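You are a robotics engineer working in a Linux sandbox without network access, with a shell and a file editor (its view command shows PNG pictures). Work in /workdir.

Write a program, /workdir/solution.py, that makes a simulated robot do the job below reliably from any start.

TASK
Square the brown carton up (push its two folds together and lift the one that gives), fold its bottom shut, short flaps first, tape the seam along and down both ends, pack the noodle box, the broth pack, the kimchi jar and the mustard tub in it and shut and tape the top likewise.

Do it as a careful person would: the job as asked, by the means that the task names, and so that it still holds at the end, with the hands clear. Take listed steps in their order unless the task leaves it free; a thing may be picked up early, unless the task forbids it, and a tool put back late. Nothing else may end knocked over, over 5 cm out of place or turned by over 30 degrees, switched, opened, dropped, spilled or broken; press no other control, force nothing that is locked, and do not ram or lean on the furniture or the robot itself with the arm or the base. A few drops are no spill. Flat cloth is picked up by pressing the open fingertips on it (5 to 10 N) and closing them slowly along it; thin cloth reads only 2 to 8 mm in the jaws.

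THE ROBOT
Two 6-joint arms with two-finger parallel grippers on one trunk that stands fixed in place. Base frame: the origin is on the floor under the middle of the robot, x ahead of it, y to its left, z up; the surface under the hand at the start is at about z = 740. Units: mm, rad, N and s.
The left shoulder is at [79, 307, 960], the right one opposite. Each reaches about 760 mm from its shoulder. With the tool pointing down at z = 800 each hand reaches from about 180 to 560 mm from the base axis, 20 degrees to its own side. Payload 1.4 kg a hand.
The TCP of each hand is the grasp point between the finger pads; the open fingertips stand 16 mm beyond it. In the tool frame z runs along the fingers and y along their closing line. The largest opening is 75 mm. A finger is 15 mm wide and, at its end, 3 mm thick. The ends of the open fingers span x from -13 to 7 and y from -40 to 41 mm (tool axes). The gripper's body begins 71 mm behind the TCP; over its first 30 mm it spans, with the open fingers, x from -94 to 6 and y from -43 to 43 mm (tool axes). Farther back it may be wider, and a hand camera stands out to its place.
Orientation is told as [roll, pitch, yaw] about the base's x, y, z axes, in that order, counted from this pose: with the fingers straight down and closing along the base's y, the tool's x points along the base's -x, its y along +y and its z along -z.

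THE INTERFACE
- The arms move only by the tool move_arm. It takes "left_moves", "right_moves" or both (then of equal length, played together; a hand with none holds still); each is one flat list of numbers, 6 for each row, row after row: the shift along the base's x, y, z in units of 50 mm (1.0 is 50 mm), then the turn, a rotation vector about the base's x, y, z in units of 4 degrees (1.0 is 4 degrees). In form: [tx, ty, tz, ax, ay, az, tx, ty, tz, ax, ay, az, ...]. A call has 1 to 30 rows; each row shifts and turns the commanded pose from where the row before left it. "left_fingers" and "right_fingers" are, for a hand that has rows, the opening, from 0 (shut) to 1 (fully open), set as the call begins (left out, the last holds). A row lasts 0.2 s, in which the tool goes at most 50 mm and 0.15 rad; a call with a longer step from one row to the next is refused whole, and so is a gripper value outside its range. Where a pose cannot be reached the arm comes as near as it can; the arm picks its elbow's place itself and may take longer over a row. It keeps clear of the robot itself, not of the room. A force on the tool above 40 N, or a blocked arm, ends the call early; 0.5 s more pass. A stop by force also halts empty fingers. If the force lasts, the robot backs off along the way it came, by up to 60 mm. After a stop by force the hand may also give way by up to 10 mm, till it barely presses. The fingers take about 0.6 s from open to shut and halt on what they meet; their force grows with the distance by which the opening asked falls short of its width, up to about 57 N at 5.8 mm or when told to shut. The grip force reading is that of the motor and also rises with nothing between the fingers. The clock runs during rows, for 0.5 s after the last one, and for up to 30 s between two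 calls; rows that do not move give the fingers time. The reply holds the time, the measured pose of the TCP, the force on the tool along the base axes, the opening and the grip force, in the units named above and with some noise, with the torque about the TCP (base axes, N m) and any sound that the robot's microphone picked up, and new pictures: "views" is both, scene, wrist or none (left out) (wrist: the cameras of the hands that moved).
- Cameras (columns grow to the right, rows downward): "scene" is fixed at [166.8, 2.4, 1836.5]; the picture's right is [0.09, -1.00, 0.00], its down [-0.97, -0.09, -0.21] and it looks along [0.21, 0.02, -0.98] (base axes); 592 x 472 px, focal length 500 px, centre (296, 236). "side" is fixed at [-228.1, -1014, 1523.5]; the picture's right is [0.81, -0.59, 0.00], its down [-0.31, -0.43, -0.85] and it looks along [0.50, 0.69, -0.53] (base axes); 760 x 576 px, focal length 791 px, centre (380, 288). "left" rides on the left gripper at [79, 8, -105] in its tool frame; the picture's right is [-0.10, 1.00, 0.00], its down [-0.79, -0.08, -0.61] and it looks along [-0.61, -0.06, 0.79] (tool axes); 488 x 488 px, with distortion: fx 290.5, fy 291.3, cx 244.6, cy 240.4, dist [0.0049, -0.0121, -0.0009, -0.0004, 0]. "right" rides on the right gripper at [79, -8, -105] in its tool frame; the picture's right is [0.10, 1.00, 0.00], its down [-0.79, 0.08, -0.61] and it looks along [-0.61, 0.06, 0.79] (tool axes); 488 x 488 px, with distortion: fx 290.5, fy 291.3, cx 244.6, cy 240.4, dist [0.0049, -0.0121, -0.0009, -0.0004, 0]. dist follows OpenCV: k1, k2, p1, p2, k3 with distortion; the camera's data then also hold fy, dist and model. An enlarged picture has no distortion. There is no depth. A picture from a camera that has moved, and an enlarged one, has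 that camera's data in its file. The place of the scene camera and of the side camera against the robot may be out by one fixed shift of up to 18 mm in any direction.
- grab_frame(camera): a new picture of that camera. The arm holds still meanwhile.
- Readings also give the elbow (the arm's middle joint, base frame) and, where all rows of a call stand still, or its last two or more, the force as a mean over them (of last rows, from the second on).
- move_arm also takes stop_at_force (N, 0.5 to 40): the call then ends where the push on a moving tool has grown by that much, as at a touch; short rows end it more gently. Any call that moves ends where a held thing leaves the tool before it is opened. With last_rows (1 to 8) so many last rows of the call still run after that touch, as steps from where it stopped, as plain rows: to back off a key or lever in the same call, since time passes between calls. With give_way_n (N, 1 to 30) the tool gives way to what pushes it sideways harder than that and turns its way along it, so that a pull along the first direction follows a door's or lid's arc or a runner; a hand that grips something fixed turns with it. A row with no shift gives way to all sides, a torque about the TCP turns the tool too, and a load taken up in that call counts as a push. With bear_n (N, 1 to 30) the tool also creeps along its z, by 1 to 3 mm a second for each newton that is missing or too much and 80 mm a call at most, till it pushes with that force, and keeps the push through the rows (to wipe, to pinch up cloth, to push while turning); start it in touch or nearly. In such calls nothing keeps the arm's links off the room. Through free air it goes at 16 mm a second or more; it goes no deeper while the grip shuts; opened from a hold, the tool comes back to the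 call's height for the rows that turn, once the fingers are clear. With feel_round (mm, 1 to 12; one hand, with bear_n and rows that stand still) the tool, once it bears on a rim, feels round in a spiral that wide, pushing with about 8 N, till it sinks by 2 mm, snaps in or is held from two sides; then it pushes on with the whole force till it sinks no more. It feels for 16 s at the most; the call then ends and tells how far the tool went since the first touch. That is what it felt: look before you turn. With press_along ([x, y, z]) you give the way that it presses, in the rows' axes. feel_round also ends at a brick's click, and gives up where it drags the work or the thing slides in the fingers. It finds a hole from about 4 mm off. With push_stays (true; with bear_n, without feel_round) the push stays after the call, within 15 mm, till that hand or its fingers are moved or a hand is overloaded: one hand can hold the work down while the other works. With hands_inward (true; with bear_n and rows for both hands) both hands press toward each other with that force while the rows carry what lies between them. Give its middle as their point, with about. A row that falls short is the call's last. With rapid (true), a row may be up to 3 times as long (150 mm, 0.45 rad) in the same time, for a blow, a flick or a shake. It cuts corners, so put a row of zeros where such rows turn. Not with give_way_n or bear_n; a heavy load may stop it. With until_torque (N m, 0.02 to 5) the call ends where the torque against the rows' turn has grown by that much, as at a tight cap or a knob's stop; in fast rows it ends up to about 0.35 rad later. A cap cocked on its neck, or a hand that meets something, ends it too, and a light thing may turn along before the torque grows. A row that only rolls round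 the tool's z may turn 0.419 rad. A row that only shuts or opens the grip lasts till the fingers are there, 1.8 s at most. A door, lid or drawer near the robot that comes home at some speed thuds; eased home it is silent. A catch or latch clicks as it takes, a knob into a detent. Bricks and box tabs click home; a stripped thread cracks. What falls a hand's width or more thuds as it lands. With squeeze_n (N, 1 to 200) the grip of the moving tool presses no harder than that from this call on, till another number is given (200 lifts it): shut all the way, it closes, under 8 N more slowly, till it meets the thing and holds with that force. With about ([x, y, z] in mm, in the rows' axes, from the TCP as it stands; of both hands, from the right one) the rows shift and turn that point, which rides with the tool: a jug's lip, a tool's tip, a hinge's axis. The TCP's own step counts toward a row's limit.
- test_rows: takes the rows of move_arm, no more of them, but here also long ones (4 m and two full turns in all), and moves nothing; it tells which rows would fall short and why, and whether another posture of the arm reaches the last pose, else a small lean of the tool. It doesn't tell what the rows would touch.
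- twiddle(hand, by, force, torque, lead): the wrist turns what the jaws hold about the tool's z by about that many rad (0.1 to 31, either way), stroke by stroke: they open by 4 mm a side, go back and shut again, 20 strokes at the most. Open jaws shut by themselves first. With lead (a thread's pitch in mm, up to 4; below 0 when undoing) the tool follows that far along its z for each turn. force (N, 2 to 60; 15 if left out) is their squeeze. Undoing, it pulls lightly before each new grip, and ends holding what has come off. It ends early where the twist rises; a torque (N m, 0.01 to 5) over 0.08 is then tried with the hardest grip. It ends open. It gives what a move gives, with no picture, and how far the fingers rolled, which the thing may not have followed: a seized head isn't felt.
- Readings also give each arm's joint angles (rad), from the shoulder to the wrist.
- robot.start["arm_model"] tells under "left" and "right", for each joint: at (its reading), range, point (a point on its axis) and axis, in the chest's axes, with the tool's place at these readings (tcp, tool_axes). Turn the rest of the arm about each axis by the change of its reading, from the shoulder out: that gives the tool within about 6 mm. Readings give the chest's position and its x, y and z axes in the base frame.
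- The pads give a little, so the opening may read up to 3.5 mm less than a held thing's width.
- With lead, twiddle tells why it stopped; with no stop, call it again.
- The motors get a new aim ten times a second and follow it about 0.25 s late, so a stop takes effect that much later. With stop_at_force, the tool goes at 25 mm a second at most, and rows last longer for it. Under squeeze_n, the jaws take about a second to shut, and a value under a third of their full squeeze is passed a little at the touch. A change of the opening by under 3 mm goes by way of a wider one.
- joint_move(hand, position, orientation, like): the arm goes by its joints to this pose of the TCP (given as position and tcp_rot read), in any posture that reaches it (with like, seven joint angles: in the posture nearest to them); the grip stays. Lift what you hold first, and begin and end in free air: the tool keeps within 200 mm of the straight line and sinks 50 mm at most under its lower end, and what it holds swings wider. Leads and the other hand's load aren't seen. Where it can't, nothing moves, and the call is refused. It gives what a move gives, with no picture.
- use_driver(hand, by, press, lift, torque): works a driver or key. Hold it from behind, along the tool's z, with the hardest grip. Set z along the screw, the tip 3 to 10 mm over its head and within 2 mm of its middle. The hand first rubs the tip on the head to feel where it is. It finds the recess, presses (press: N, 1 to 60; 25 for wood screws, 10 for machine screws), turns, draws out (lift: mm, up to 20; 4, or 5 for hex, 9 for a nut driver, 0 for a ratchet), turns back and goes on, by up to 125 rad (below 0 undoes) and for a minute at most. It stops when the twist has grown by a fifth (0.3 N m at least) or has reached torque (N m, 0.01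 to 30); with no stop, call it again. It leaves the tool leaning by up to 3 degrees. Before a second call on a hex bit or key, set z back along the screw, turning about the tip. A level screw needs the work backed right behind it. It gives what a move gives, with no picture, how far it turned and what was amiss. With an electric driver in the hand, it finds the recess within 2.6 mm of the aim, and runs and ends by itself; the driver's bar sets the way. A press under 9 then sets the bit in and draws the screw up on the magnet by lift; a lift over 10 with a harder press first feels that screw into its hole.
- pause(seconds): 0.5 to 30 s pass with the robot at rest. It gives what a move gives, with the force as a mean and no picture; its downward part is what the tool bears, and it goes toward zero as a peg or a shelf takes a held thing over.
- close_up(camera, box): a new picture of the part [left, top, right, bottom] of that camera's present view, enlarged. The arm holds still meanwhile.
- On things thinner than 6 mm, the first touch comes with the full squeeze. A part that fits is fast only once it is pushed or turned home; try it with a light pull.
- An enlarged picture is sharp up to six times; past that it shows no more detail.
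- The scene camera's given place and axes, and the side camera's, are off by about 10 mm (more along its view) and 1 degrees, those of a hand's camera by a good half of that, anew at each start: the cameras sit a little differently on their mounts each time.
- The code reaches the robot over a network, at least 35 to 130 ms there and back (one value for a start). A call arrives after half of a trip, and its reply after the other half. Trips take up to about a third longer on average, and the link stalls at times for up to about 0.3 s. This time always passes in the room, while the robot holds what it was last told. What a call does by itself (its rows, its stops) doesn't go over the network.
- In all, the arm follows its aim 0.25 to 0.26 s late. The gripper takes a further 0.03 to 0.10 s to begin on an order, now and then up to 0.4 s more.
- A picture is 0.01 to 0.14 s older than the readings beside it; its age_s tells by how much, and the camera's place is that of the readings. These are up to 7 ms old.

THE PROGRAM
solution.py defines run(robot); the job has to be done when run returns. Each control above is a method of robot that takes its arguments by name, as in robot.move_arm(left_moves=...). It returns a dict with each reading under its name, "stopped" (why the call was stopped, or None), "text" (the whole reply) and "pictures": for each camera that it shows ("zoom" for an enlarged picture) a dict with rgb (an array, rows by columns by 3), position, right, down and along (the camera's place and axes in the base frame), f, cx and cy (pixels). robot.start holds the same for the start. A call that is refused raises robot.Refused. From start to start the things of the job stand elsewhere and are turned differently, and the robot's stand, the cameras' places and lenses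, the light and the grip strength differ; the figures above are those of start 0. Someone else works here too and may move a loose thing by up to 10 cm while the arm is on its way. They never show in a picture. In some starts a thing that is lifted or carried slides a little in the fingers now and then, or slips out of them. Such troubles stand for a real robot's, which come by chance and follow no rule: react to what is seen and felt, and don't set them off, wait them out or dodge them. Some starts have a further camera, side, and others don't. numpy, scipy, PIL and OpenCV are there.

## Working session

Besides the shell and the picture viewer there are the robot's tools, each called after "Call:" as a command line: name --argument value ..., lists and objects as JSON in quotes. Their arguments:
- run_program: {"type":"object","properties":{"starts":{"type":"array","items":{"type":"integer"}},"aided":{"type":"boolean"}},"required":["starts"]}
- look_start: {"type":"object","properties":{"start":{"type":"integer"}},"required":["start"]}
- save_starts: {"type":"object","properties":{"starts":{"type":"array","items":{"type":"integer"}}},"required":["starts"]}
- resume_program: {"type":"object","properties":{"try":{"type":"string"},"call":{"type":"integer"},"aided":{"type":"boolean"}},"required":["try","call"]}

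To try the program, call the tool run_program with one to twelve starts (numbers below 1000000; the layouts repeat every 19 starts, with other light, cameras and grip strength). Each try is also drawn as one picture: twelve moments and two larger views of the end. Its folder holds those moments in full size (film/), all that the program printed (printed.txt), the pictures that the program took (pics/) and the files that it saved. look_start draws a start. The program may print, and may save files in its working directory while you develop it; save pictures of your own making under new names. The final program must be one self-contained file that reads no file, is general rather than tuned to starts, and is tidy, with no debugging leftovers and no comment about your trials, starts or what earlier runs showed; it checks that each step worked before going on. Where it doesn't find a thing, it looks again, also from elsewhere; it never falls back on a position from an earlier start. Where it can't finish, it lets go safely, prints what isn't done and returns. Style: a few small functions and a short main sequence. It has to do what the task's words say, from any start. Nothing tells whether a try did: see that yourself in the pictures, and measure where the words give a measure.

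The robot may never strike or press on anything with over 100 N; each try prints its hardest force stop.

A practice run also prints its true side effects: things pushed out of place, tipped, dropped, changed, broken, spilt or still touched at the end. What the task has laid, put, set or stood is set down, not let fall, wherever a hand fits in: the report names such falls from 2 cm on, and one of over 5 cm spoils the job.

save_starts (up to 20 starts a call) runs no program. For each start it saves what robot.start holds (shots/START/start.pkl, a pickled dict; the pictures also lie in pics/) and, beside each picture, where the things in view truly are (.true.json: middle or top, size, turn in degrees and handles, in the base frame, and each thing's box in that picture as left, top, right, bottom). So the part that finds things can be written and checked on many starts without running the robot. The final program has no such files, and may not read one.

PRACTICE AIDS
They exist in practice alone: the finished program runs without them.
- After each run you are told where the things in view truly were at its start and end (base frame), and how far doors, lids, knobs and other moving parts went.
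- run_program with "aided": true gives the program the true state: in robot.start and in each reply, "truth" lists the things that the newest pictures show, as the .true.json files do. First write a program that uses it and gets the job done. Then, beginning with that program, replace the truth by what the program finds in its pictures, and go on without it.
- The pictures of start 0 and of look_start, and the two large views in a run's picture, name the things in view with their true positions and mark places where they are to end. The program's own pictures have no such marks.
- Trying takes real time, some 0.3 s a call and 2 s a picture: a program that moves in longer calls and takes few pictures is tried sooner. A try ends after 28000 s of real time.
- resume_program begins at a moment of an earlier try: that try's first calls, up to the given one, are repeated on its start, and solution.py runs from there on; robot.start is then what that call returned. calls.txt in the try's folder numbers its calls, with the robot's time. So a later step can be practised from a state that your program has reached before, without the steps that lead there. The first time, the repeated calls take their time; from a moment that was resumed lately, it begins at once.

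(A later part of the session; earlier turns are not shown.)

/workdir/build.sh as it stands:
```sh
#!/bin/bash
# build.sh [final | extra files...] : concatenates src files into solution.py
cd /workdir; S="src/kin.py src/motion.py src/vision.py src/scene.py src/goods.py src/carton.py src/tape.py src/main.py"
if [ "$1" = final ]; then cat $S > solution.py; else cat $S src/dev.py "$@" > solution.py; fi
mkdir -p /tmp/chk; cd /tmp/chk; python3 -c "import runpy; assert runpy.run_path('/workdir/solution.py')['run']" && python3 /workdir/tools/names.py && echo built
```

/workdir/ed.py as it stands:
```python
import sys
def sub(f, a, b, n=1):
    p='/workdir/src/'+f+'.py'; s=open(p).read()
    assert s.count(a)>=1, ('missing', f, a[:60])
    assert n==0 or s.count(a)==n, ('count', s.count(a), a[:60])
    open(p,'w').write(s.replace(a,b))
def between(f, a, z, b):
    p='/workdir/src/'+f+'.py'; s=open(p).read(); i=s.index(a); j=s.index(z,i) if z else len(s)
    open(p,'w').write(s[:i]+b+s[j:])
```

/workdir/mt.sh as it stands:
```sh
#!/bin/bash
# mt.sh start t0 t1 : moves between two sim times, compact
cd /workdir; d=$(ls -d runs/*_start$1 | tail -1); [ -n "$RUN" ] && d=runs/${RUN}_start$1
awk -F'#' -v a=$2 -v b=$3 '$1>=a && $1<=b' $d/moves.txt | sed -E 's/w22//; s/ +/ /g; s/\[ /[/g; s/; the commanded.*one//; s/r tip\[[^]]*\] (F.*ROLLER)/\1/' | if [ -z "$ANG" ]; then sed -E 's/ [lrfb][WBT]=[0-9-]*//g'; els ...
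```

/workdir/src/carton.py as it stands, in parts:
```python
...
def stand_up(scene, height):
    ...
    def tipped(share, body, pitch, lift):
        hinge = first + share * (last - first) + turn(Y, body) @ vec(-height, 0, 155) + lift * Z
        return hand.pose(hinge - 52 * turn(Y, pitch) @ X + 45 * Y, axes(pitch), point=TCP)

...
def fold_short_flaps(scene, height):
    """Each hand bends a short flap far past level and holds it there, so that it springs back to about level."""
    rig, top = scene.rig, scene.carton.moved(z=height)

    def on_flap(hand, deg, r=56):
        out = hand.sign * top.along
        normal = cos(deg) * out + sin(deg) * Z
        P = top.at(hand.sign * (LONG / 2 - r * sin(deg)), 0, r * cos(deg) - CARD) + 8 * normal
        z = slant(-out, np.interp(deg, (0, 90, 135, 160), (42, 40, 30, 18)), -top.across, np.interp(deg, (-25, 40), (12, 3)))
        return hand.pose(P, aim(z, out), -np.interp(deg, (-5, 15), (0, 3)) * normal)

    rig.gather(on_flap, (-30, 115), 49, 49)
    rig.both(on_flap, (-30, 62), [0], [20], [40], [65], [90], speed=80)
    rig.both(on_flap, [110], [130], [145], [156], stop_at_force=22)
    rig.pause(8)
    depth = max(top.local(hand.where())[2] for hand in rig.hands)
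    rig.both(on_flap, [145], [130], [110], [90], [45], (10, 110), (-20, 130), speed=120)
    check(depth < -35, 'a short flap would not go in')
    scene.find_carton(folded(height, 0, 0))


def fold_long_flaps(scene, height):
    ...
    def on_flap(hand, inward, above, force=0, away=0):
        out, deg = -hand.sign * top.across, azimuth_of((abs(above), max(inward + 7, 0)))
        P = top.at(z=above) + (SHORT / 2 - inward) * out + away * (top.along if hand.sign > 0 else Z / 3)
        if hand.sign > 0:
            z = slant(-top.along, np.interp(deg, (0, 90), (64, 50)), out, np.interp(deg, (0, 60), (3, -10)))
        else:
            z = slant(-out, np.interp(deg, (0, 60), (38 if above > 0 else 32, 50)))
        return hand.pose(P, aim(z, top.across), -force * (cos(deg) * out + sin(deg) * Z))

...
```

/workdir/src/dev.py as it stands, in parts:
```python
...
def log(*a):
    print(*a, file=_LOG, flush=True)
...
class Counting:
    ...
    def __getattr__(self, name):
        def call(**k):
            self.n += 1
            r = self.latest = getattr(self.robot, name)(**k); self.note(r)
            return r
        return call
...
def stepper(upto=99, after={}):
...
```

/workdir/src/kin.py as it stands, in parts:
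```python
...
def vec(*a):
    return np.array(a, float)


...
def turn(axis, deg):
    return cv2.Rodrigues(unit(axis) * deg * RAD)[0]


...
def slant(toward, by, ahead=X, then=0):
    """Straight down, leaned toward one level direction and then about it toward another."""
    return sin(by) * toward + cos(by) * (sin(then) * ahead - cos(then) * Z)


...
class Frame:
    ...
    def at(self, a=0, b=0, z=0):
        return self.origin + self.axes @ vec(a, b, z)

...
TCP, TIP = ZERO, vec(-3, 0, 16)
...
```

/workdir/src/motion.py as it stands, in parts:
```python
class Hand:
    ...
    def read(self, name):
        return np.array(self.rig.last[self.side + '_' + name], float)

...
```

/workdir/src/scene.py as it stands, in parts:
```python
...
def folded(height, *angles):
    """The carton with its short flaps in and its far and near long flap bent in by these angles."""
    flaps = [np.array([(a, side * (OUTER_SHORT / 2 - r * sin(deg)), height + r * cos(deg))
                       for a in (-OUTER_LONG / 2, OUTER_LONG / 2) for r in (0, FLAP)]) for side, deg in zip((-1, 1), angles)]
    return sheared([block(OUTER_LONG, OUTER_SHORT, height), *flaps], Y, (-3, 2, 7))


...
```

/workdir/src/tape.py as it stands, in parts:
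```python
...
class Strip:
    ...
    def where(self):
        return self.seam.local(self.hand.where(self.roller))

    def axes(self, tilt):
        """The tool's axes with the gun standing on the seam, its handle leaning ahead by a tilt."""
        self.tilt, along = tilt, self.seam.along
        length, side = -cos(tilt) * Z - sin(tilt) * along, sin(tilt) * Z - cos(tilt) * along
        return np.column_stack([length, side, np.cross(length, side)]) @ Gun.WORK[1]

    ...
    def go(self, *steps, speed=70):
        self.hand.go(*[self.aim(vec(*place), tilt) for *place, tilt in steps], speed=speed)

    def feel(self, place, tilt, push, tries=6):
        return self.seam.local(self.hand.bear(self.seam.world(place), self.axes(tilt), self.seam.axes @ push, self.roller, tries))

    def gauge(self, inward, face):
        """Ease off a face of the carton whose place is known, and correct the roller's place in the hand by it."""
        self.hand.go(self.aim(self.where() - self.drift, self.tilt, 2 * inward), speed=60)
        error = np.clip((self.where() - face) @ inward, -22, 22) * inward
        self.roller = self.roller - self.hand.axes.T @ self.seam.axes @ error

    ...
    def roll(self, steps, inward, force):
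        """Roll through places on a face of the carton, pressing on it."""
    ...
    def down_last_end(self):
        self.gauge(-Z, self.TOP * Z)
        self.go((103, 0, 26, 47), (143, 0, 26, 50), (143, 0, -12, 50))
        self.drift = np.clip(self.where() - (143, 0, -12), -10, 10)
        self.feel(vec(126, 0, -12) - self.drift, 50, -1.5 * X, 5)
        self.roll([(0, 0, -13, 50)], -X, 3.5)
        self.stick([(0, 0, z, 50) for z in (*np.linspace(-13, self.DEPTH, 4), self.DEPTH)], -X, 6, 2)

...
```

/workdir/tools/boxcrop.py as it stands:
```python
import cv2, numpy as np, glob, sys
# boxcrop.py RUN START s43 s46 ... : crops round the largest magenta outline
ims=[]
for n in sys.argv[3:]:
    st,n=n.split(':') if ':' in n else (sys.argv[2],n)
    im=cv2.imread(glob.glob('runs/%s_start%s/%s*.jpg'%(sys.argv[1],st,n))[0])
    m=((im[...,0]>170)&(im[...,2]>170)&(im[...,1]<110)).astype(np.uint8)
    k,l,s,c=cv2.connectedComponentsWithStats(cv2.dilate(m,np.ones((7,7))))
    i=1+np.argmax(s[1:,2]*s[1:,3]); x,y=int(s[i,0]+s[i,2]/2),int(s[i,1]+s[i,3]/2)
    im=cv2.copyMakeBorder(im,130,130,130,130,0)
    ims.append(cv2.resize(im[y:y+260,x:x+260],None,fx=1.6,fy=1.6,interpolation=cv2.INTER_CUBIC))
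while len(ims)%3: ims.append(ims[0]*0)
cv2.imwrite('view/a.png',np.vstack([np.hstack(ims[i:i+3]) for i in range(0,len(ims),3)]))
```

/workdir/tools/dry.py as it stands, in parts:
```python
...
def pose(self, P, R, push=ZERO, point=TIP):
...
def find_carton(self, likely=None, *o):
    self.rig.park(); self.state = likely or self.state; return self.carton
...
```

```bash
cd /workdir && python3 tools/boxcrop.py 079 71 s08 s09 s10 s11 s14 s15; grep -h "BOX" runs/079_start71/moves.txt | grep -v look | awk -F'#' '$1>200 && $1<350' | sed -E 's/^ *([0-9]+)#.*BOX/\1 /' | cut -c1-40 | tr '\n' ';'
```

```text
202 [ 310 -150  871   99] rW=87 rB=45 fB;208 [ 386 -142  871   98] rW=87 lW=87 lB;212 [ 386 -143  871   98] rW=88 lW=88 lB;215 [ 388 -142  871   98] rW=88 lW=88 lB;227 [ 384 -131  871  100] rW=89 lW=89 lB;239 [ 384 -131  871  100] rW=89 lW=89 lB;242 [ 382 -124  872   99] rW=87 lW=87 lB;246 [ 396 -162  872   86] rW=87 lW=87 lB;248 [ 396 -162  871   87] rW=87 lW=87 lB;259 [ 396 -162  871   87] rW=87 lW=87 lB;261 [ 373 -217  872   75] rW=87 lW=87 lB;265 [ 425 -226  871   74] rW=87 lW=87 lB;271 [ 426 -226  871   74] rW=87 lW=87 lB;276 [ 428 -226  871   74] rW=88 lW=88 lB;282 [ 428 -226  871   74] rW=88 lW=88 lB;297 [ 428 -226  871   74] rW=88 lW=88 lB;300 [ 429 -220  872   73] rW=87 lW=87 lB;304 [ 418 -162  874   88] rW=87 lW=87 lB;306 [ 414 -162  871   90] rW=87 lW=87 lB;317 [ 414 -162  871   90] rW=87 lW=87 lB;319 [ 408 -163  871   90] rW=87 lW=87 lB;323 [ 409 -166  871   95] rW=87 lW=87 lB;329 [ 408 -166  871   95] rW=87 lW=87 lB;334 [ 394 -164  871   91] rW=92 lW=92 lB;340 [ 390 -164  871   91] rW=92 lW=92 lB;
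```

View /workdir/view/a.png

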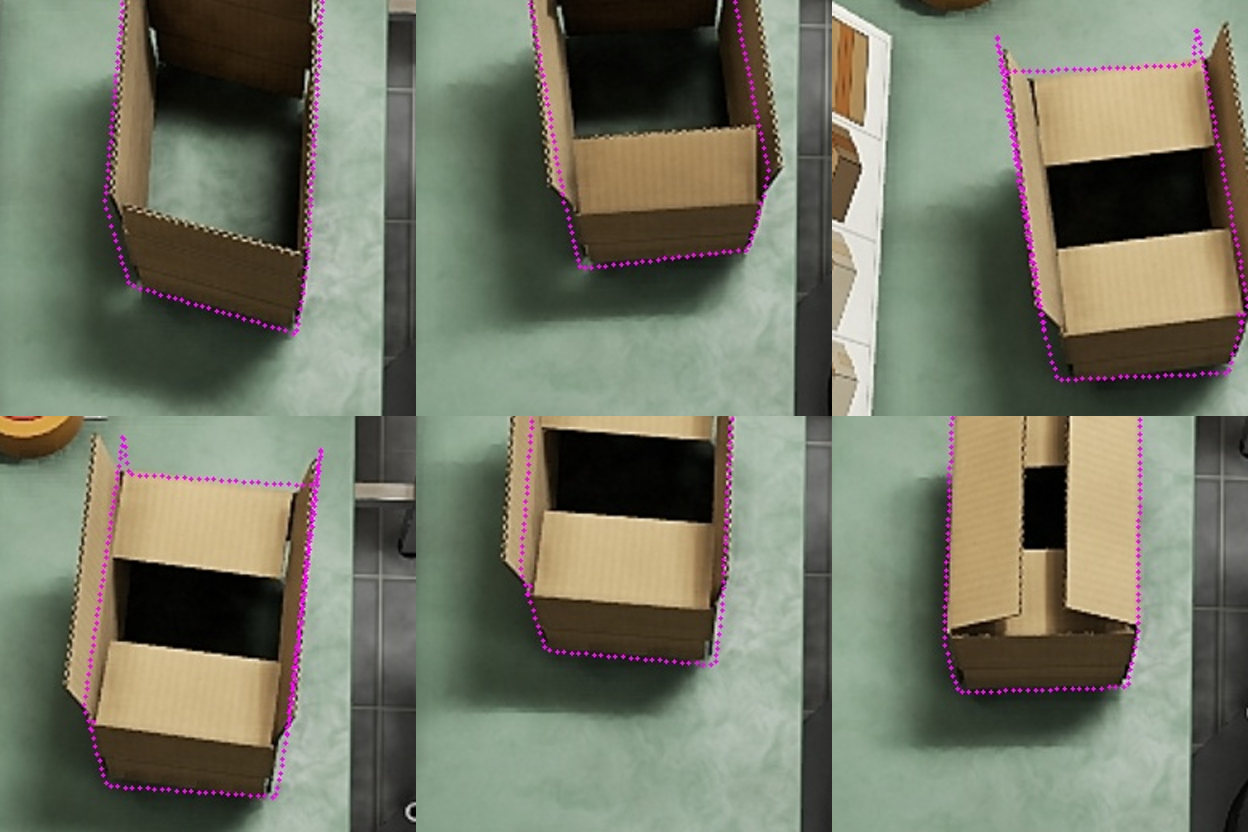

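```bash
cd /workdir && cat > /tmp/e.py <<'EOF'
exec(open('/workdir/ed.py').read())
sub('tape', "-22, 22) * inward", "-30, 30) * inward")
between('tape', "        self.go((103, 0, 26, 47)", "        self.roll([(0, 0, -13, 50)]", """        for out in (146, 168):
            self.go((self.where()[0], 0, 26, 47), (out, 0, 26, 50), (out, 0, -12, 50))
            self.drift = np.clip(self.where() - (out, 0, -12), -10, 10)
            if self.drift[2] < 5:
                break
        self.feel(vec(self.where()[0] - 8, 0, -12) - self.drift, 50, -1.5 * X, 7)
""")
sub('carton', "        return hand.pose(hinge - 52 * turn(Y, pitch) @ X + 45 * Y, axes(pitch), point=TCP)",
 "        return hand.pose(hinge - 52 * turn(Y, pitch) @ X + np.interp(body, (60, 80), (45, 58)) * Y, axes(pitch), point=TCP)")
sub('carton', "    scene.find_carton(folded(height, 0, 0))", "    scene.find_carton(folded(height, 0, 0) + folded(height, -8, -8))")
sub('carton', """        if hand.sign > 0:
            z = slant(-top.along""", """        if hand.sign > 0:
            P = P + max(-7 - inward, 0) * out
            z = slant(-top.along""")
sub('dev', "            self.n += 1\n", "            self.n += 1\n            if self.n > 850: raise SystemError('too many calls')\n")
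EOF
python3 /tmp/e.py && grep -n -A12 "def down_last_end" src/tape.py; cat > exp/s6.py <<'EOF'
run = stepper(6)
EOF
./build.sh exp/s6.py; cat tools/dry.py | head -30
```

```text
204:    def down_last_end(self):
205-        self.gauge(-Z, self.TOP * Z)
206-        for out in (146, 168):
207-            self.go((self.where()[0], 0, 26, 47), (out, 0, 26, 50), (out, 0, -12, 50))
208-            self.drift = np.clip(self.where() - (out, 0, -12), -10, 10)
209-            if self.drift[2] < 5:
210-                break
211-        self.feel(vec(self.where()[0] - 8, 0, -12) - self.drift, 50, -1.5 * X, 7)
212-        self.roll([(0, 0, -13, 50)], -X, 3.5)
213-        self.stick([(0, 0, z, 50) for z in (*np.linspace(-13, self.DEPTH, 4), self.DEPTH)], -X, 6, 2)
214-
215-    def cut(self):
216-        """Tip the gun onto its blade till the tape is heard to snap."""
built
# dry run: how far pose() has to leave the wanted orientation, over stations
exec(open('/workdir/tools/off.py').read())
import traceback, collections
ROWS = set(); WORST = collections.OrderedDict()
class Robot:
    Refused = KeyError
    def __init__(s):
        s.pose = {side: chain(side, vec(sg * 1.1, -0.25, 1.65, 1.35, 0, 0))[1] for side, sg in (('left', 1), ('right', -1))}
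        s.start = s.reply()
    def reply(s):
        d = {'text': 'heard: rip rip snap', 'stopped': None, 't': 0}
        for side, (p, R) in s.pose.items():
            d[side + '_position'] = p; d[side + '_tcp_rot'] = Rotation.from_matrix(R @ DOWN.T).as_euler('xyz'); d[side + '_grip_width'] = 22
        return d
    def move_arm(s, **k):
        if 'hands_inward' in k: ROWS.add(len(k['left_moves']) // 6)
        for side in s.pose:
            p, R = s.pose[side]
            for r in np.reshape(k.get(side + '_moves', []), (-1, 6)):
                p, R = p + 50 * r[:3], cv2.Rodrigues(r[3:] * 4 * RAD)[0] @ R
            s.pose[side] = p, R
        return s.reply()
    def pause(s, **k): return s.reply()
_pose = Hand.pose
def pose(self, P, R, push=ZERO, point=TIP):
    out = _pose(self, P, R, push, point)
    st = [f for f in traceback.extract_stack() if f.filename == 'sol']
    if st[-1].name in ('sync',): return out
    q = posture(self.side, P, R, point); hinges, (p, Q) = chain(self.side, q)
    forces = [(P, push), (p + Q @ self.centre, self.weight * Z)]
```

Call:
run_program --starts '[75,77,66,71,72,73]' --aided true

```text
start 75: the program ran to its end; ended at 693 s after 351 calls; force stops 0; side effects: none; picture: runs/080_start75/film.png
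truly, at the start (base frame, mm): brown carton middle [286.0, -141.0, 742.0], turned -59.0 degrees; noodle box middle [278.0, 154.0, 757.0], turned 15.0 degrees; brown carton inside top [244.0, -167.0, 818.0], turned -59.0 degrees; broth pack middle [210.0, 42.0, 772.0], turned 109.0 degrees; kimchi jar middle [428.0, 83.0, 770.0], turned 166.0 degrees; mustard tub middle [452.0, 171.0, 760.0], turned -173.0 degrees; brown carton back wall middle [364.0, -269.0, 751.0], turned to 178.0 degrees (shut 90.0, open 0.0); brown carton back top flap middle [444.0, -221.0, 751.0], turned to 0.0 degrees (shut 90.0, open 0.0); brown carton front top flap middle [366.0, -92.0, 742.0], turned to 0.0 degrees (shut 90.0, open 0.0); brown carton left wall middle [268.0, -111.0, 748.0], turned to 2.0 degrees (shut 90.0, open 0.0); brown carton right wall middle [382.0, -299.0, 744.0], turned to 2.0 degrees (shut 90.0, open 0.0); brown carton left top flap middle [345.0, -64.0, 748.0], turned to 0.0 degrees (shut 90.0, open 0.0); brown carton back bottom flap middle [283.0, -318.0, 751.0], turned to 0.0 degrees (shut 90.0, open 0.0); brown carton front bottom flap middle [206.0, -189.0, 742.0], turned to 0.0 degrees (shut 90.0, open 0.0); brown carton right bottom flap middle [305.0, -346.0, 744.0], turned to -0.0 degrees (shut 90.0, open 0.0); brown carton left bottom flap middle [191.0, -157.0, 748.0], turned to 0.0 degrees (shut 90.0, open 0.0)
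truly, at the end (base frame, mm): brown carton middle [347.0, -245.0, 871.0], turned -40.0 degrees; noodle box middle [278.0, 154.0, 757.0], turned 15.0 degrees; brown carton inside top [396.0, -185.0, 921.0], turned -40.0 degrees; broth pack middle [210.0, 42.0, 772.0], turned 109.0 degrees; kimchi jar middle [383.0, 229.0, 770.0], turned 166.0 degrees; mustard tub middle [452.0, 171.0, 760.0], turned -173.0 degrees; tie ring middle [258.0, 485.0, 746.0], turned -45.0 degrees; red tape gun middle [380.0, -480.0, 769.0], turned 39.0 degrees; brown carton front bottom flap middle [371.0, -215.0, 927.0], turned to 90.5 degrees (shut 90.0, open 0.0); splash pan middle [275.0, 310.0, 749.0], turned -78.0 degrees; brown carton front top flap middle [348.0, -244.0, 778.0], turned to 1.4 degrees (shut 90.0, open 0.0); cup washer foot middle [435.0, 435.0, 759.0], turned -90.0 degrees; brown carton right bottom flap middle [451.0, -232.0, 918.0], turned to 97.3 degrees (shut 90.0, open 0.0); brown carton left bottom flap middle [338.0, -137.0, 921.0], turned to 93.4 degrees (shut 90.0, open 0.0); brown carton right wall middle [481.0, -255.0, 871.0], turned to 91.4 degrees (shut 90.0, open 0.0); pickled radish pot middle [155.0, -845.0, 763.0], turned -90.0 degrees
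truly, parts that move: brown carton back wall turns from 90 (shut) to 0 (open) degrees: 178 at the start, 45 to 178 on the way, 88.6 at the end; brown carton back top flap turns from 90 (shut) to 0 (open) degrees: 0 at the start, -0.5 to 3.4 on the way, 0.8 at the end; brown carton front top flap turns from 90 (shut) to 0 (open) degrees: 0 at the start, -2.4 to 3.4 on the way, 1.4 at the end; brown carton left wall turns from 90 (shut) to 0 (open) degrees: 2 at the start, 2 to 135 on the way, 91.4 at the end; brown carton right wall turns from 90 (shut) to 0 (open) degrees: 2 at the start, 2 to 135 on the way, 91.4 at the end; brown carton left top flap turns from 90 (shut) to 0 (open) degrees: 0 at the start, 0 to 0.4 on the way, 0.2 at the end; brown carton back bottom flap turns from 90 (shut) to 0 (open) degrees: 0 at the start, -32.8 to 90.7 on the way, 90.5 at the end; brown carton front bottom flap turns from 90 (shut) to 0 (open) degrees: 0 at the start, 0 to 90.6 on the way, 90.5 at the end
Mishap: the fingers did not meet the table
Mishap: the fingers did not meet the table
Mishap: the tape gun ran off the carton

start 77: the program ran to its end; ended at 488 s after 229 calls; force stops 0; side effects: none; picture: runs/080_start77/film.png
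truly, at the start (base frame, mm): brown carton middle [354.0, -78.0, 742.0], turned -73.0 degrees; noodle box middle [334.0, 205.0, 757.0], turned 17.0 degrees; brown carton inside top [307.0, -93.0, 818.0], turned -73.0 degrees; broth pack middle [284.0, 83.0, 772.0], turned -2.0 degrees; kimchi jar middle [368.0, 98.0, 770.0], turned 83.0 degrees; mustard tub middle [506.0, 127.0, 760.0], turned 123.0 degrees; brown carton left bottom flap middle [258.0, -72.0, 748.0], turned to 0.0 degrees (shut 90.0, open 0.0); brown carton front bottom flap middle [265.0, -107.0, 742.0], turned to 0.0 degrees (shut 90.0, open 0.0); brown carton left wall middle [344.0, -45.0, 748.0], turned to 2.0 degrees (shut 90.0, open 0.0); brown carton back bottom flap middle [310.0, -250.0, 751.0], turned to 0.0 degrees (shut 90.0, open 0.0); brown carton back wall middle [399.0, -221.0, 751.0], turned to 178.0 degrees (shut 90.0, open 0.0); brown carton left top flap middle [430.0, -18.0, 748.0], turned to 0.0 degrees (shut 90.0, open 0.0); brown carton front top flap middle [444.0, -50.0, 742.0], turned to 0.0 degrees (shut 90.0, open 0.0); brown carton back top flap middle [489.0, -193.0, 751.0], turned to 0.0 degrees (shut 90.0, open 0.0); splash pan middle [325.0, 360.0, 749.0], turned -78.0 degrees; red tape gun middle [426.0, -421.0, 769.0], turned -3.0 degrees
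truly, at the end (base frame, mm): brown carton middle [362.0, -213.0, 871.0], turned -34.0 degrees; noodle box middle [334.0, 205.0, 757.0], turned 17.0 degrees; brown carton inside top [405.0, -150.0, 921.0], turned -34.0 degrees; broth pack middle [287.0, 129.0, 772.0], turned 12.0 degrees; kimchi jar middle [454.0, 266.0, 770.0], turned 84.0 degrees; mustard tub middle [473.0, 181.0, 760.0], turned 123.0 degrees; tie ring middle [308.0, 535.0, 746.0], turned -45.0 degrees; splash pan middle [325.0, 360.0, 749.0], turned -78.0 degrees; pickled radish pot middle [205.0, -795.0, 763.0], turned -90.0 degrees; kimchi pot middle [115.0, -795.0, 763.0], turned -90.0 degrees; bean sprout pot middle [295.0, -795.0, 763.0], turned -90.0 degrees; red tape gun middle [465.0, -445.0, 769.0], turned 53.0 degrees; brown carton front bottom flap middle [383.0, -182.0, 927.0], turned to 90.4 degrees (shut 90.0, open 0.0); cup washer foot middle [485.0, 485.0, 759.0], turned -90.0 degrees; brown carton front top flap middle [362.0, -212.0, 778.0], turned to 1.7 degrees (shut 90.0, open 0.0); brown carton right bottom flap middle [470.0, -192.0, 919.0], turned to 96.5 degrees (shut 90.0, open 0.0)
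truly, parts that move: brown carton left bottom flap turns from 90 (shut) to 0 (open) degrees: 0 at the start, 0 to 161.7 on the way, 97.6 at the end; brown carton front bottom flap turns from 90 (shut) to 0 (open) degrees: 0 at the start, 0 to 90.5 on the way, 90.4 at the end; brown carton left wall turns from 90 (shut) to 0 (open) degrees: 2 at the start, 2 to 135.1 on the way, 87.5 at the end; brown carton back bottom flap turns from 90 (shut) to 0 (open) degrees: 0 at the start, -32.8 to 90.6 on the way, 90.5 at the end; brown carton back wall turns from 90 (shut) to 0 (open) degrees: 178 at the start, 45 to 178 on the way, 92.5 at the end; brown carton left top flap turns from 90 (shut) to 0 (open) degrees: 0 at the start, 0 to 0 on the way, 0 at the end; brown carton front top flap turns from 90 (shut) to 0 (open) degrees: 0 at the start, 0 to 3.4 on the way, 1.7 at the end; brown carton back top flap turns from 90 (shut) to 0 (open) degrees: 0 at the start, 0 to 2.7 on the way, 0.5 at the end

start 66: the program ran to its end; ended at 484 s after 219 calls; force stops 0; side effects: none; picture: runs/080_start66/film.png
truly, at the start (base frame, mm): noodle box middle [439.0, 121.0, 757.0], turned 1.0 degrees; brown carton inside top [402.0, -175.0, 818.0], turned -90.0 degrees; broth pack middle [373.0, 21.0, 772.0], turned -75.0 degrees; kimchi jar middle [485.0, -4.0, 770.0], turned -62.0 degrees; mustard tub middle [613.0, 77.0, 760.0], turned 56.0 degrees; tie ring middle [358.0, 435.0, 746.0], turned -45.0 degrees; brown carton front bottom flap middle [358.0, -175.0, 742.0], turned to 0.0 degrees (shut 90.0, open 0.0); brown carton left bottom flap middle [362.0, -140.0, 748.0], turned to 0.0 degrees (shut 90.0, open 0.0); brown carton back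 bottom flap middle [359.0, -325.0, 751.0], turned to 0.0 degrees (shut 90.0, open 0.0); brown carton left wall middle [452.0, -139.0, 748.0], turned to 2.0 degrees (shut 90.0, open 0.0); splash pan middle [375.0, 260.0, 749.0], turned -78.0 degrees; brown carton right bottom flap middle [363.0, -360.0, 744.0], turned to -0.0 degrees (shut 90.0, open 0.0); brown carton back wall middle [453.0, -324.0, 751.0], turned to 178.0 degrees (shut 90.0, open 0.0); brown carton right wall middle [453.0, -360.0, 744.0], turned to 2.0 degrees (shut 90.0, open 0.0); cup washer foot middle [535.0, 385.0, 759.0], turned -90.0 degrees; brown carton left top flap middle [542.0, -139.0, 748.0], turned to 0.0 degrees (shut 90.0, open 0.0)
truly, at the end (base frame, mm): brown carton middle [357.0, -234.0, 871.0], turned -34.0 degrees; noodle box middle [439.0, 121.0, 757.0], turned 1.0 degrees; brown carton inside top [400.0, -171.0, 921.0], turned -34.0 degrees; broth pack middle [308.0, 136.0, 772.0], turned -91.0 degrees; kimchi jar middle [512.0, 214.0, 770.0], turned -61.0 degrees; mustard tub middle [613.0, 77.0, 760.0], turned 56.0 degrees; tie ring middle [358.0, 435.0, 746.0], turned -45.0 degrees; red tape gun middle [445.0, -500.0, 769.0], turned 45.0 degrees; brown carton front bottom flap middle [379.0, -203.0, 927.0], turned to 90.4 degrees (shut 90.0, open 0.0); splash pan middle [375.0, 260.0, 749.0], turned -78.0 degrees; brown carton front top flap middle [358.0, -233.0, 778.0], turned to 1.7 degrees (shut 90.0, open 0.0); kimchi pot middle [165.0, -895.0, 763.0], turned -90.0 degrees; pickled radish pot middle [255.0, -895.0, 763.0], turned -90.0 degrees
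truly, parts that move: brown carton front bottom flap turns from 90 (shut) to 0 (open) degrees: 0 at the start, -1.4 to 90.5 on the way, 90.4 at the end; brown carton left bottom flap turns from 90 (shut) to 0 (open) degrees: 0 at the start, 0 to 160.7 on the way, 97.1 at the end; brown carton back bottom flap turns from 90 (shut) to 0 (open) degrees: 0 at the start, -33.8 to 90.6 on the way, 90.4 at the end; brown carton left wall turns from 90 (shut) to 0 (open) degrees: 2 at the start, 2 to 135 on the way, 87.4 at the end; brown carton right bottom flap turns from 90 (shut) to 0 (open) degrees: -0 at the start, -0 to 155.9 on the way, 93.9 at the end; brown carton back wall turns from 90 (shut) to 0 (open) degrees: 178 at the start, 45 to 178 on the way, 92.6 at the end; brown carton right wall turns from 90 (shut) to 0 (open) degrees: 2 at the start, 2 to 135 on the way, 87.4 at the end; brown carton left top flap turns from 90 (shut) to 0 (open) degrees: 0 at the start, 0 to 0 on the way, 0 at the end

start 71: the program ran to its end; ended at 479 s after 230 calls; force stops 1, the hardest at 44 N; side effects: none; picture: runs/080_start71/film.png
truly, at the start (base frame, mm): brown carton middle [421.0, -82.0, 742.0], turned -80.0 degrees; noodle box middle [388.0, 185.0, 757.0], turned -2.0 degrees; brown carton inside top [373.0, -90.0, 818.0], turned -80.0 degrees; broth pack middle [364.0, 107.0, 772.0], turned -45.0 degrees; kimchi jar middle [534.0, 184.0, 770.0], turned -59.0 degrees; mustard tub middle [548.0, 276.0, 760.0], turned -20.0 degrees; brown carton left bottom flap middle [327.0, -62.0, 748.0], turned to 0.0 degrees (shut 90.0, open 0.0); brown carton front bottom flap middle [329.0, -97.0, 742.0], turned to 0.0 degrees (shut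 90.0, open 0.0); brown carton left wall middle [416.0, -47.0, 748.0], turned to 2.0 degrees (shut 90.0, open 0.0); brown carton back bottom flap middle [354.0, -245.0, 751.0], turned to 0.0 degrees (shut 90.0, open 0.0); tie ring middle [358.0, 535.0, 746.0], turned -45.0 degrees; brown carton back wall middle [447.0, -229.0, 751.0], turned to 178.0 degrees (shut 90.0, open 0.0); brown carton right bottom flap middle [364.0, -279.0, 744.0], turned to -0.0 degrees (shut 90.0, open 0.0); splash pan middle [375.0, 360.0, 749.0], turned -78.0 degrees; brown carton left top flap middle [504.0, -32.0, 748.0], turned to 0.0 degrees (shut 90.0, open 0.0); brown carton front top flap middle [514.0, -66.0, 742.0], turned to 0.0 degrees (shut 90.0, open 0.0)
truly, at the end (base frame, mm): brown carton middle [375.0, -232.0, 871.0], turned -35.0 degrees; noodle box middle [388.0, 185.0, 757.0], turned -2.0 degrees; brown carton inside top [420.0, -169.0, 921.0], turned -35.0 degrees; broth pack middle [456.0, 265.0, 772.0], turned -88.0 degrees; kimchi jar middle [534.0, 184.0, 770.0], turned -59.0 degrees; mustard tub middle [548.0, 276.0, 760.0], turned -20.0 degrees; tie ring middle [358.0, 535.0, 746.0], turned -45.0 degrees; splash pan middle [375.0, 360.0, 749.0], turned -78.0 degrees; kimchi pot middle [165.0, -795.0, 763.0], turned -90.0 degrees; pickled radish pot middle [255.0, -795.0, 763.0], turned -90.0 degrees; brown carton front bottom flap middle [397.0, -201.0, 927.0], turned to 90.4 degrees (shut 90.0, open 0.0); bean sprout pot middle [345.0, -795.0, 763.0], turned -90.0 degrees; brown carton front top flap middle [376.0, -231.0, 778.0], turned to 0.7 degrees (shut 90.0, open 0.0); red tape gun middle [505.0, -462.0, 769.0], turned 51.0 degrees; cup washer foot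 middle [535.0, 485.0, 759.0], turned -90.0 degrees; brown carton left bottom flap middle [361.0, -129.0, 918.0], turned to 98.6 degrees (shut 90.0, open 0.0)
truly, parts that move: brown carton left bottom flap turns from 90 (shut) to 0 (open) degrees: 0 at the start, -0.6 to 162.9 on the way, 98.6 at the end; brown carton front bottom flap turns from 90 (shut) to 0 (open) degrees: 0 at the start, -13.5 to 90.6 on the way, 90.4 at the end; brown carton left wall turns from 90 (shut) to 0 (open) degrees: 2 at the start, 2 to 135 on the way, 87.6 at the end; brown carton back bottom flap turns from 90 (shut) to 0 (open) degrees: 0 at the start, -27.9 to 90.6 on the way, 90.4 at the end; brown carton back wall turns from 90 (shut) to 0 (open) degrees: 178 at the start, 45 to 178 on the way, 92.4 at the end; brown carton right bottom flap turns from 90 (shut) to 0 (open) degrees: -0 at the start, -0 to 158.9 on the way, 95.7 at the end; brown carton left top flap turns from 90 (shut) to 0 (open) degrees: 0 at the start, 0 to 0 on the way, -0 at the end; brown carton front top flap turns from 90 (shut) to 0 (open) degrees: 0 at the start, -1 to 6.6 on the way, 0.7 at the end
Mishap: a short flap would not go in

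start 72: the program ran to its end; ended at 444 s after 213 calls; force stops 0; side effects: none; picture: runs/080_start72/film.png
truly, at the start (base frame, mm): brown carton middle [350.0, -75.0, 742.0], turned -90.0 degrees; noodle box middle [262.0, 141.0, 757.0], turned 130.0 degrees; brown carton inside top [300.0, -75.0, 818.0], turned -90.0 degrees; broth pack middle [524.0, 200.0, 772.0], turned -65.0 degrees; kimchi jar middle [439.0, 129.0, 770.0], turned 57.0 degrees; mustard tub middle [421.0, 262.0, 760.0], turned -29.0 degrees; brown carton left bottom flap middle [260.0, -40.0, 748.0], turned to 0.0 degrees (shut 90.0, open 0.0); brown carton front bottom flap middle [256.0, -75.0, 742.0], turned to 0.0 degrees (shut 90.0, open 0.0); brown carton left wall middle [350.0, -40.0, 748.0], turned to 2.0 degrees (shut 90.0, open 0.0); brown carton back bottom flap middle [256.0, -225.0, 751.0], turned to 0.0 degrees (shut 90.0, open 0.0); brown carton left top flap middle [440.0, -40.0, 748.0], turned to 0.0 degrees (shut 90.0, open 0.0); brown carton back wall middle [350.0, -225.0, 751.0], turned to 178.0 degrees (shut 90.0, open 0.0); brown carton front top flap middle [444.0, -75.0, 742.0], turned to 0.0 degrees (shut 90.0, open 0.0); brown carton right bottom flap middle [260.0, -260.0, 744.0], turned to -0.0 degrees (shut 90.0, open 0.0); brown carton right wall middle [350.0, -260.0, 744.0], turned to 2.0 degrees (shut 90.0, open 0.0); brown carton back top flap middle [444.0, -225.0, 751.0], turned to 0.0 degrees (shut 90.0, open 0.0)
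truly, at the end (base frame, mm): brown carton middle [352.0, -225.0, 871.0], turned -34.0 degrees; noodle box middle [334.0, 215.0, 757.0], turned 162.0 degrees; brown carton inside top [394.0, -161.0, 921.0], turned -34.0 degrees; broth pack middle [524.0, 200.0, 772.0], turned -65.0 degrees; kimchi jar middle [283.0, 127.0, 770.0], turned 57.0 degrees; mustard tub middle [421.0, 262.0, 760.0], turned -29.0 degrees; tie ring middle [258.0, 535.0, 746.0], turned -45.0 degrees; red tape gun middle [378.0, -458.0, 769.0], turned 42.0 degrees; splash pan middle [275.0, 360.0, 749.0], turned -78.0 degrees; pickled radish pot middle [155.0, -795.0, 763.0], turned -90.0 degrees; bean sprout pot middle [245.0, -795.0, 763.0], turned -90.0 degrees; cup washer foot middle [435.0, 485.0, 759.0], turned -90.0 degrees; brown carton front bottom flap middle [373.0, -194.0, 927.0], turned to 90.2 degrees (shut 90.0, open 0.0); kimchi pot middle [65.0, -795.0, 763.0], turned -90.0 degrees; brown carton front top flap middle [352.0, -225.0, 778.0], turned to 0.2 degrees (shut 90.0, open 0.0); brown carton right bottom flap middle [459.0, -203.0, 920.0], turned to 95.0 degrees (shut 90.0, open 0.0)
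truly, parts that move: brown carton left bottom flap turns from 90 (shut) to 0 (open) degrees: 0 at the start, 0 to 157.4 on the way, 94.8 at the end; brown carton front bottom flap turns from 90 (shut) to 0 (open) degrees: 0 at the start, -1.1 to 90.5 on the way, 90.2 at the end; brown carton left wall turns from 90 (shut) to 0 (open) degrees: 2 at the start, 2 to 135 on the way, 87.4 at the end; brown carton back bottom flap turns from 90 (shut) to 0 (open) degrees: 0 at the start, -32.7 to 90.5 on the way, 90.4 at the end; brown carton left top flap turns from 90 (shut) to 0 (open) degrees: 0 at the start, 0 to 0 on the way, 0 at the end; brown carton back wall turns from 90 (shut) to 0 (open) degrees: 178 at the start, 45 to 178 on the way, 92.6 at the end; brown carton front top flap turns from 90 (shut) to 0 (open) degrees: 0 at the start, -3.5 to 1.5 on the way, 0.2 at the end; brown carton right bottom flap turns from 90 (shut) to 0 (open) degrees: -0 at the start, -0 to 156.9 on the way, 95 at the end

start 73: the program ran to its end; ended at 518 s after 228 calls; force stops 0; side effects: none; picture: runs/080_start73/film.png
truly, at the start (base frame, mm): brown carton middle [305.0, -181.0, 742.0], turned -86.0 degrees; noodle box middle [423.0, 191.0, 757.0], turned 87.0 degrees; brown carton inside top [256.0, -184.0, 818.0], turned -86.0 degrees; broth pack middle [367.0, 9.0, 772.0], turned 45.0 degrees; kimchi jar middle [210.0, 10.0, 770.0], turned 156.0 degrees; mustard tub middle [519.0, 44.0, 760.0], turned -37.0 degrees; tie ring middle [258.0, 435.0, 746.0], turned -45.0 degrees; cup washer foot middle [435.0, 385.0, 759.0], turned -90.0 degrees; splash pan middle [275.0, 260.0, 749.0], turned -78.0 degrees; brown carton back wall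 middle [317.0, -330.0, 751.0], turned to 178.0 degrees (shut 90.0, open 0.0); brown carton left wall middle [302.0, -146.0, 748.0], turned to 2.0 degrees (shut 90.0, open 0.0); brown carton front top flap middle [399.0, -173.0, 742.0], turned to 0.0 degrees (shut 90.0, open 0.0); brown carton left top flap middle [392.0, -139.0, 748.0], turned to 0.0 degrees (shut 90.0, open 0.0); brown carton back top flap middle [410.0, -323.0, 751.0], turned to 0.0 degrees (shut 90.0, open 0.0); brown carton front bottom flap middle [212.0, -188.0, 742.0], turned to 0.0 degrees (shut 90.0, open 0.0); brown carton left bottom flap middle [213.0, -153.0, 748.0], turned to 0.0 degrees (shut 90.0, open 0.0)
truly, at the end (base frame, mm): brown carton middle [349.0, -237.0, 871.0], turned -32.0 degrees; noodle box middle [423.0, 191.0, 757.0], turned 87.0 degrees; brown carton inside top [390.0, -172.0, 921.0], turned -32.0 degrees; broth pack middle [259.0, 120.0, 772.0], turned 93.0 degrees; kimchi jar middle [499.0, 133.0, 770.0], turned -115.0 degrees; mustard tub middle [334.0, 121.0, 760.0], turned -37.0 degrees; tie ring middle [258.0, 435.0, 746.0], turned -45.0 degrees; red tape gun middle [362.0, -505.0, 769.0], turned 37.0 degrees; brown carton front bottom flap middle [370.0, -205.0, 927.0], turned to 90.4 degrees (shut 90.0, open 0.0); splash pan middle [275.0, 260.0, 749.0], turned -78.0 degrees; cup washer foot middle [435.0, 385.0, 759.0], turned -90.0 degrees; brown carton front top flap middle [350.0, -236.0, 778.0], turned to 1.7 degrees (shut 90.0, open 0.0); brown carton left bottom flap middle [330.0, -136.0, 920.0], turned to 95.3 degrees (shut 90.0, open 0.0); brown carton right bottom flap middle [456.0, -213.0, 918.0], turned to 97.2 degrees (shut 90.0, open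 0.0); brown carton right wall middle [487.0, -234.0, 871.0], turned to 87.5 degrees (shut 90.0, open 0.0); brown carton left wall middle [299.0, -114.0, 871.0], turned to 87.5 degrees (shut 90.0, open 0.0)
truly, parts that move: brown carton back wall turns from 90 (shut) to 0 (open) degrees: 178 at the start, 45 to 178 on the way, 92.5 at the end; brown carton left wall turns from 90 (shut) to 0 (open) degrees: 2 at the start, 2 to 135.1 on the way, 87.5 at the end; brown carton front top flap turns from 90 (shut) to 0 (open) degrees: 0 at the start, 0 to 4.1 on the way, 1.7 at the end; brown carton left top flap turns from 90 (shut) to 0 (open) degrees: 0 at the start, 0 to 0 on the way, 0 at the end; brown carton back top flap turns from 90 (shut) to 0 (open) degrees: 0 at the start, -1.2 to 2.1 on the way, 0.9 at the end; brown carton front bottom flap turns from 90 (shut) to 0 (open) degrees: 0 at the start, 0 to 90.5 on the way, 90.4 at the end; brown carton left bottom flap turns from 90 (shut) to 0 (open) degrees: 0 at the start, 0 to 158.2 on the way, 95.3 at the end; brown carton right bottom flap turns from 90 (shut) to 0 (open) degrees: -0 at the start, -0 to 160.7 on the way, 97.2 at the end
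```

```bash
cd /workdir && cat > shear.sh <<'EOF'
for d in runs/$1_start*; do n=${d##*start}; echo "L$((n%19)) $n $(grep ' stand_up ' $d/moves.txt | head -5 | sed -E 's/.*(F\[[^]]*\]).*BOX\[ *([0-9]+) +(-?[0-9]+) +[0-9]+ +([0-9]+)\]( rW=([0-9]+))?.*/y\3 a\4 \6;/; s/.*(F\[[^]]*\]) w.*/;/' | tr '\n' ' ' | tr -s ' ') short $(grep fold_short $d/moves.txt | head -4 | grep -o 'F\[[^]]*\]' | tr -d 'F[]' | awk '{if ($3>m) m=$3} END {print m}')N"; done | sort -V
EOF
cat > gauges.sh <<'EOF'
for d in runs/$1_start*; do n=${d##*start}; echo "L$((n%19)) $n $(grep -E 'gauge|down_last_end' $d/log.txt | head -12 | sed -E 's/.*down_last_end.*FAILED.*/FAIL |/; s/.*down_last_end.*at(\[[^]]*\]).*/END\1 |/; s/.*roller\[ *(-?[0-9]+) +(-?[0-9]+).*/\1,\2/' | tr '\n' ' ')"; done | sort -V
EOF
chmod +x *.sh; ./shear.sh 080; ./gauges.sh 080; grep -E "FAILED|gauge|line_up" runs/080_start75/log.txt | cut -c1-150; grep -n "square_up\|lower" runs/080_start75/moves.txt | head -20 | cut -c1-150
```

```text
L1 77 ; ; y-131 a89 92; y-161 a89 ; y-157 a90 89;  short 6N
L9 66 ; ; y-134 a91 92; y-160 a91 91; y-156 a91 87;  short 5N
L14 71 y-110 a85 92; y-116 a84 88; y-116 a86 81; y-156 a87 80; y-155 a88 80;  short 30N
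L15 72 y-99 a88 92; ; y-95 a92 92; y-158 a92 89; y-153 a92 88;  short 5N
L16 73 ; ; y-169 a90 91; y-166 a90 91; y-162 a89 91;  short 4N
L18 75 ; ; y-156 a89 93; y-191 a90 ; y-186 a90 ;  short 5N
L1 77 15,5 16,1 9,-7 END[137  -0 -48] | 
L9 66 -7,-2 -5,-15 -4,-14 END[105  -1 -48] | 
L14 71 7,3 7,5 2,1 END[107  -0 -48] | 
L15 72 13,4 10,18 8,16 END[128   0 -48] | 
L16 73 11,4 10,7 8,5 END[130  -0 -48] | 
L18 75 21,7 20,11 10,-0 FAIL | 19,7 17,19 2,2 END[146  -1 -48] | 
105#43 square_up  FAILED Failed the fingers did not meet the table
140#62 square_up  FAILED Failed the fingers did not meet the table
447#194 gauge [-0 -0 -1] [ 0  0 14] -> None F(387,-168,927|141) roller[21  7  8] at[-74  42  14]
459#204 line_up  -> None F(385,-170,927|137) roller[21  7  8] at[ 50 125 -19]
470#213 gauge [1 0 0] [-124   -0   -0] -> None F(385,-170,927|137) roller[20 11  8] at[-123   -0   -8]
498#233 gauge [-0 -0 -1] [ 0  0 14] -> None F(385,-170,927|137) roller[10 -0  4] at[94 -2 13]
503#237 stick ((0,0,-13.00,50),(0,0,-24.67,50),(0,0,-36.33,50),(0,0,-48.00,50)) [-1 -0 -0] 6 2 FAILED Failed the tape gun ran off the carton
503#237 down_last_end  FAILED Failed the tape gun ran off the carton
515#241 tape 187.00 6 FAILED Failed the tape gun ran off the carton
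580#275 gauge [-0 -0 -1] [ 0  0 14] -> None F(390,-169,927|142) roller[19  7  7] at[-79  40  14]
592#285 line_up  -> None F(390,-169,927|136) roller[19  7  7] at[ 42 127 -21]
603#294 gauge [1 0 0] [-124   -0   -0] -> None F(390,-169,927|136) roller[17 19  7] at[-123   -1   -8]
644#324 gauge [-0 -0 -1] [ 0  0 14] -> None F(396,-162,927|136) roller[2 2 0] at[98 -5 14]
27: 91#36 square_up l tip[398  39 892] F[-1  2 -0] w4 | r tip[ 365 -362  891] F[0 0 1] w0  
28: 92#37 square_up l tip[397  39 766] F[-1 -0  1] w4 | r tip[ 367 -363  767] F[-0 -0  2] w0  
44:126#55 square_up l tip[397  35 892] F[-2  1  0] w4 | r tip[ 370 -359  891] F[-0  0  0] w0  
45:127#56 square_up l tip[398  33 768] F[ 0 -1  1] w4 | r tip[ 371 -360  766] F[0 0 2] w0  
61:162#74 square_up l tip[396  37 893] F[-0 -1  1] w4 | r tip[ 370 -362  893] F[-0  0  0] w0  
62:163#75 square_up l tip[396  38 767] F[-1  0  1] w4 | r tip[ 371 -362  766] F[0 0 1] w0  
89:216#102 square_up r tip[ 376 -241  894] F[ 0 -4  2] w0  BOX[ 395 -104  814   83] rW=70 lW=70
92:220#105 square_up r tip[ 371 -285  901] F[ 1 -3 11] w0  BOX[ 386 -164  824   83] rW=87 lW=87
95:227#108 square_up r tip[ 379 -185  853] F[ 0 -1  2] w0  BOX[ 392 -120  796   83] rW=135 lW=135
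96:228#109 square_up r tip[ 383 -173  851] F[-2 -7 19] w0  BOX[ 396 -108  796   83] rW=135 lW=135
97:241#111 square_up r tip[ 376 -287  899] F[ 0 -0 -1] w0  BOX[ 391 -155  819   83] rW=92 lW=92
```

```bash
cd /workdir && RUN=080 W=125 ./mt.sh 75 92 106;  RUN=080 W=125 ./mt.sh 75 127 136; RUN=080 W=125 ./mt.sh 75 163 175; RUN=080 W=115 ./mt.sh 75 488 504; RUN=080 W=115 ./mt.sh 75 644 660; RUN=080 ANG=1 W=175 ./mt.sh 71 138 190
```

```text
 92#37 square_up l tip[397 39 766] F[-1 -0 1] w4 | r tip[367 -363 767] F[-0 -0 2] w0 
 95#38 grip r tip[366 -362 754] F[-1 -1 4] w0 BOX[389 -168 748 85]
 97#39 grip r tip[366 -362 754] F[-0 -2 6] w0 
 98#40 shift r tip[366 -362 771] F[0 -1 -0] w0 BOX[389 -167 746 85]
100#41 grip l tip[396 38 740] F[-2 3 6] w4 
103#42 grip l tip[396 38 741] F[-1 2 4] w4 
105#43 grip l tip[396 38 739] F[-2 8 16] w4 
127#56 square_up l tip[398 33 768] F[0 -1 1] w4 | r tip[371 -360 766] F[0 0 2] w0 
130#57 grip r tip[370 -360 755] F[-0 -2 6] w0 BOX[389 -168 748 85]
132#58 grip r tip[370 -360 755] F[-0 -1 7] w0 
133#59 shift r tip[369 -360 772] F[-0 -1 -1] w0 BOX[389 -167 746 85]
135#60 grip l tip[398 32 740] F[-0 1 4] w4 
163#75 square_up l tip[396 38 767] F[-1 0 1] w4 | r tip[371 -362 766] F[0 0 1] w0 
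165#76 grip r tip[370 -362 754] F[-2 -1 6] w0 BOX[389 -168 748 85]
168#77 grip r tip[370 -362 754] F[-1 -0 6] w0 
168#78 shift r tip[369 -361 771] F[1 -1 -1] w0 BOX[389 -167 746 85]
171#79 grip l tip[396 37 740] F[-1 2 6] w4 
173#80 grip l tip[395 37 740] F[-3 3 8] w4 
488#226 roll F[-0 -0 2] ROLLER[27 3 10] BOX[392 -175 871 140]
489#227 roll F[0 -1 2] ROLLER[42 2 6] heard: rip 
491#228 roll F[0 -1 3] ROLLER[52 0 2] 
494#229 lay_strip l tip[436 -155 922] F[2 4 23] w41 BOX[390 -176 871 140]
495#230 roll F[0 -0 2] ROLLER[64 2 -1] heard: rip 
496#231 roll F[1 -1 3] ROLLER[80 -0 -2] 
497#232 roll F[0 -1 1] ROLLER[95 -0 -4] 
498#233 gauge F[0 -0 -1] ROLLER[94 -2 -2] 
501#234 go F[-1 0 -3] ROLLER[155 -4 -16] heard: rip 
502#235 bear F[-4 2 -4] ROLLER[153 -2 -14] heard: rip 
502#236 roll F[-5 4 -3] ROLLER[152 6 -10] 
503#237 roll F[1 -1 -4] ROLLER[112 22 13] heard: rip BOX[392 -178 871 140]
644#324 gauge F[1 -0 -1] ROLLER[98 -5 -9] 
646#325 go F[0 0 2] ROLLER[123 7 4] heard: rip BOX[398 -184 871 140]
649#326 go F[-0 -1 -2] ROLLER[170 -1 -16] 
650#327 bear F[-1 1 -4] ROLLER[149 6 -6] 
651#328 bear F[-1 2 -3] ROLLER[148 1 -11] 
652#329 roll F[-3 3 -4] ROLLER[146 3 -12] heard: rip 
653#330 roll F[-6 6 -3] ROLLER[145 3 -13] 
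654#331 roll F[-7 5 -2] ROLLER[146 -1 -24] 
655#332 roll F[-7 5 -3] ROLLER[146 -1 -36] 
656#333 roll F[-6 5 -4] ROLLER[146 -1 -48] 
657#334 roll F[-6 5 -3] ROLLER[146 -1 -48] 
658#335 roll F[-4 4 -6] ROLLER[148 -2 -49] 
659#336 roll F[-6 5 -4] ROLLER[149 -4 -47] heard: rip, snap 
140#60 look l tip[180 535 1008] F[-1 -1 -1] w4 | r tip[179 -535 1009] F[0 -1 0] w0 BOX[406 -113 742 85] rW=92
148#63 stand_up l tip[276 -29 923] F[0 -0 1] w75 BOX[406 -110 819 85] rW=92 lW=92
150#64 stand_up l tip[310 -74 899] F[-1 0 3] w75 BOX[408 -116 819 84] rW=88 lW=88
152#65 stand_up l tip[337 -85 956] F[1 0 0] w8 BOX[422 -116 829 86] rW=81 lW=81 bB=-28 fT=5
154#66 stand_up l tip[322 -135 1039] F[-1 2 -2] w3 BOX[314 -156 894 87] rW=80 lW=80 bB=-13
157#67 stand_up l tip[473 -131 982] F[-3 2 7] w3 BOX[401 -155 876 88] rW=80 lW=80 bB=6 bT=4
160#69 _traced_play l tip[472 -132 985] F[-0 -0 0] w38 BOX[399 -156 871 89] rW=80 lW=80
160#69 grip l tip[472 -132 985] F[-0 -0 0] w38 
161#70 shift l tip[466 -77 1020] F[3 -2 4] w38 BOX[400 -155 872 89] rW=80 lW=80
162#71 stand_up l tip[465 -76 1031] F[-4 2 -2] w38 BOX[400 -155 871 89] rW=80 lW=80
167#72 look l tip[179 536 1006] F[0 1 2] w38 BOX[324 -141 871 90] rW=80
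174#75 fold_short_flaps l tip[395 18 1018] F[-0 0 0] w49 | r tip[386 -331 1017] F[-0 0 -0] w49 BOX[400 -155 871 89] rW=80 lW=80
178#76 fold_short_flaps l tip[388 -90 945] F[-1 16 30] w49 | r tip[387 -214 939] F[-0 -11 26] w49 BOX[390 -152 871 96] rW=82 lW=82 lB=64 rB=72 fB=-14 bB=-22
179#77 fold_short_flaps l tip[391 -88 954] F[0 7 14] w49 | r tip[385 -214 942] F[-2 -6 15] w49 stopped in row 1 (right hand): the force on the tool passed its limit at 44 N (t
```

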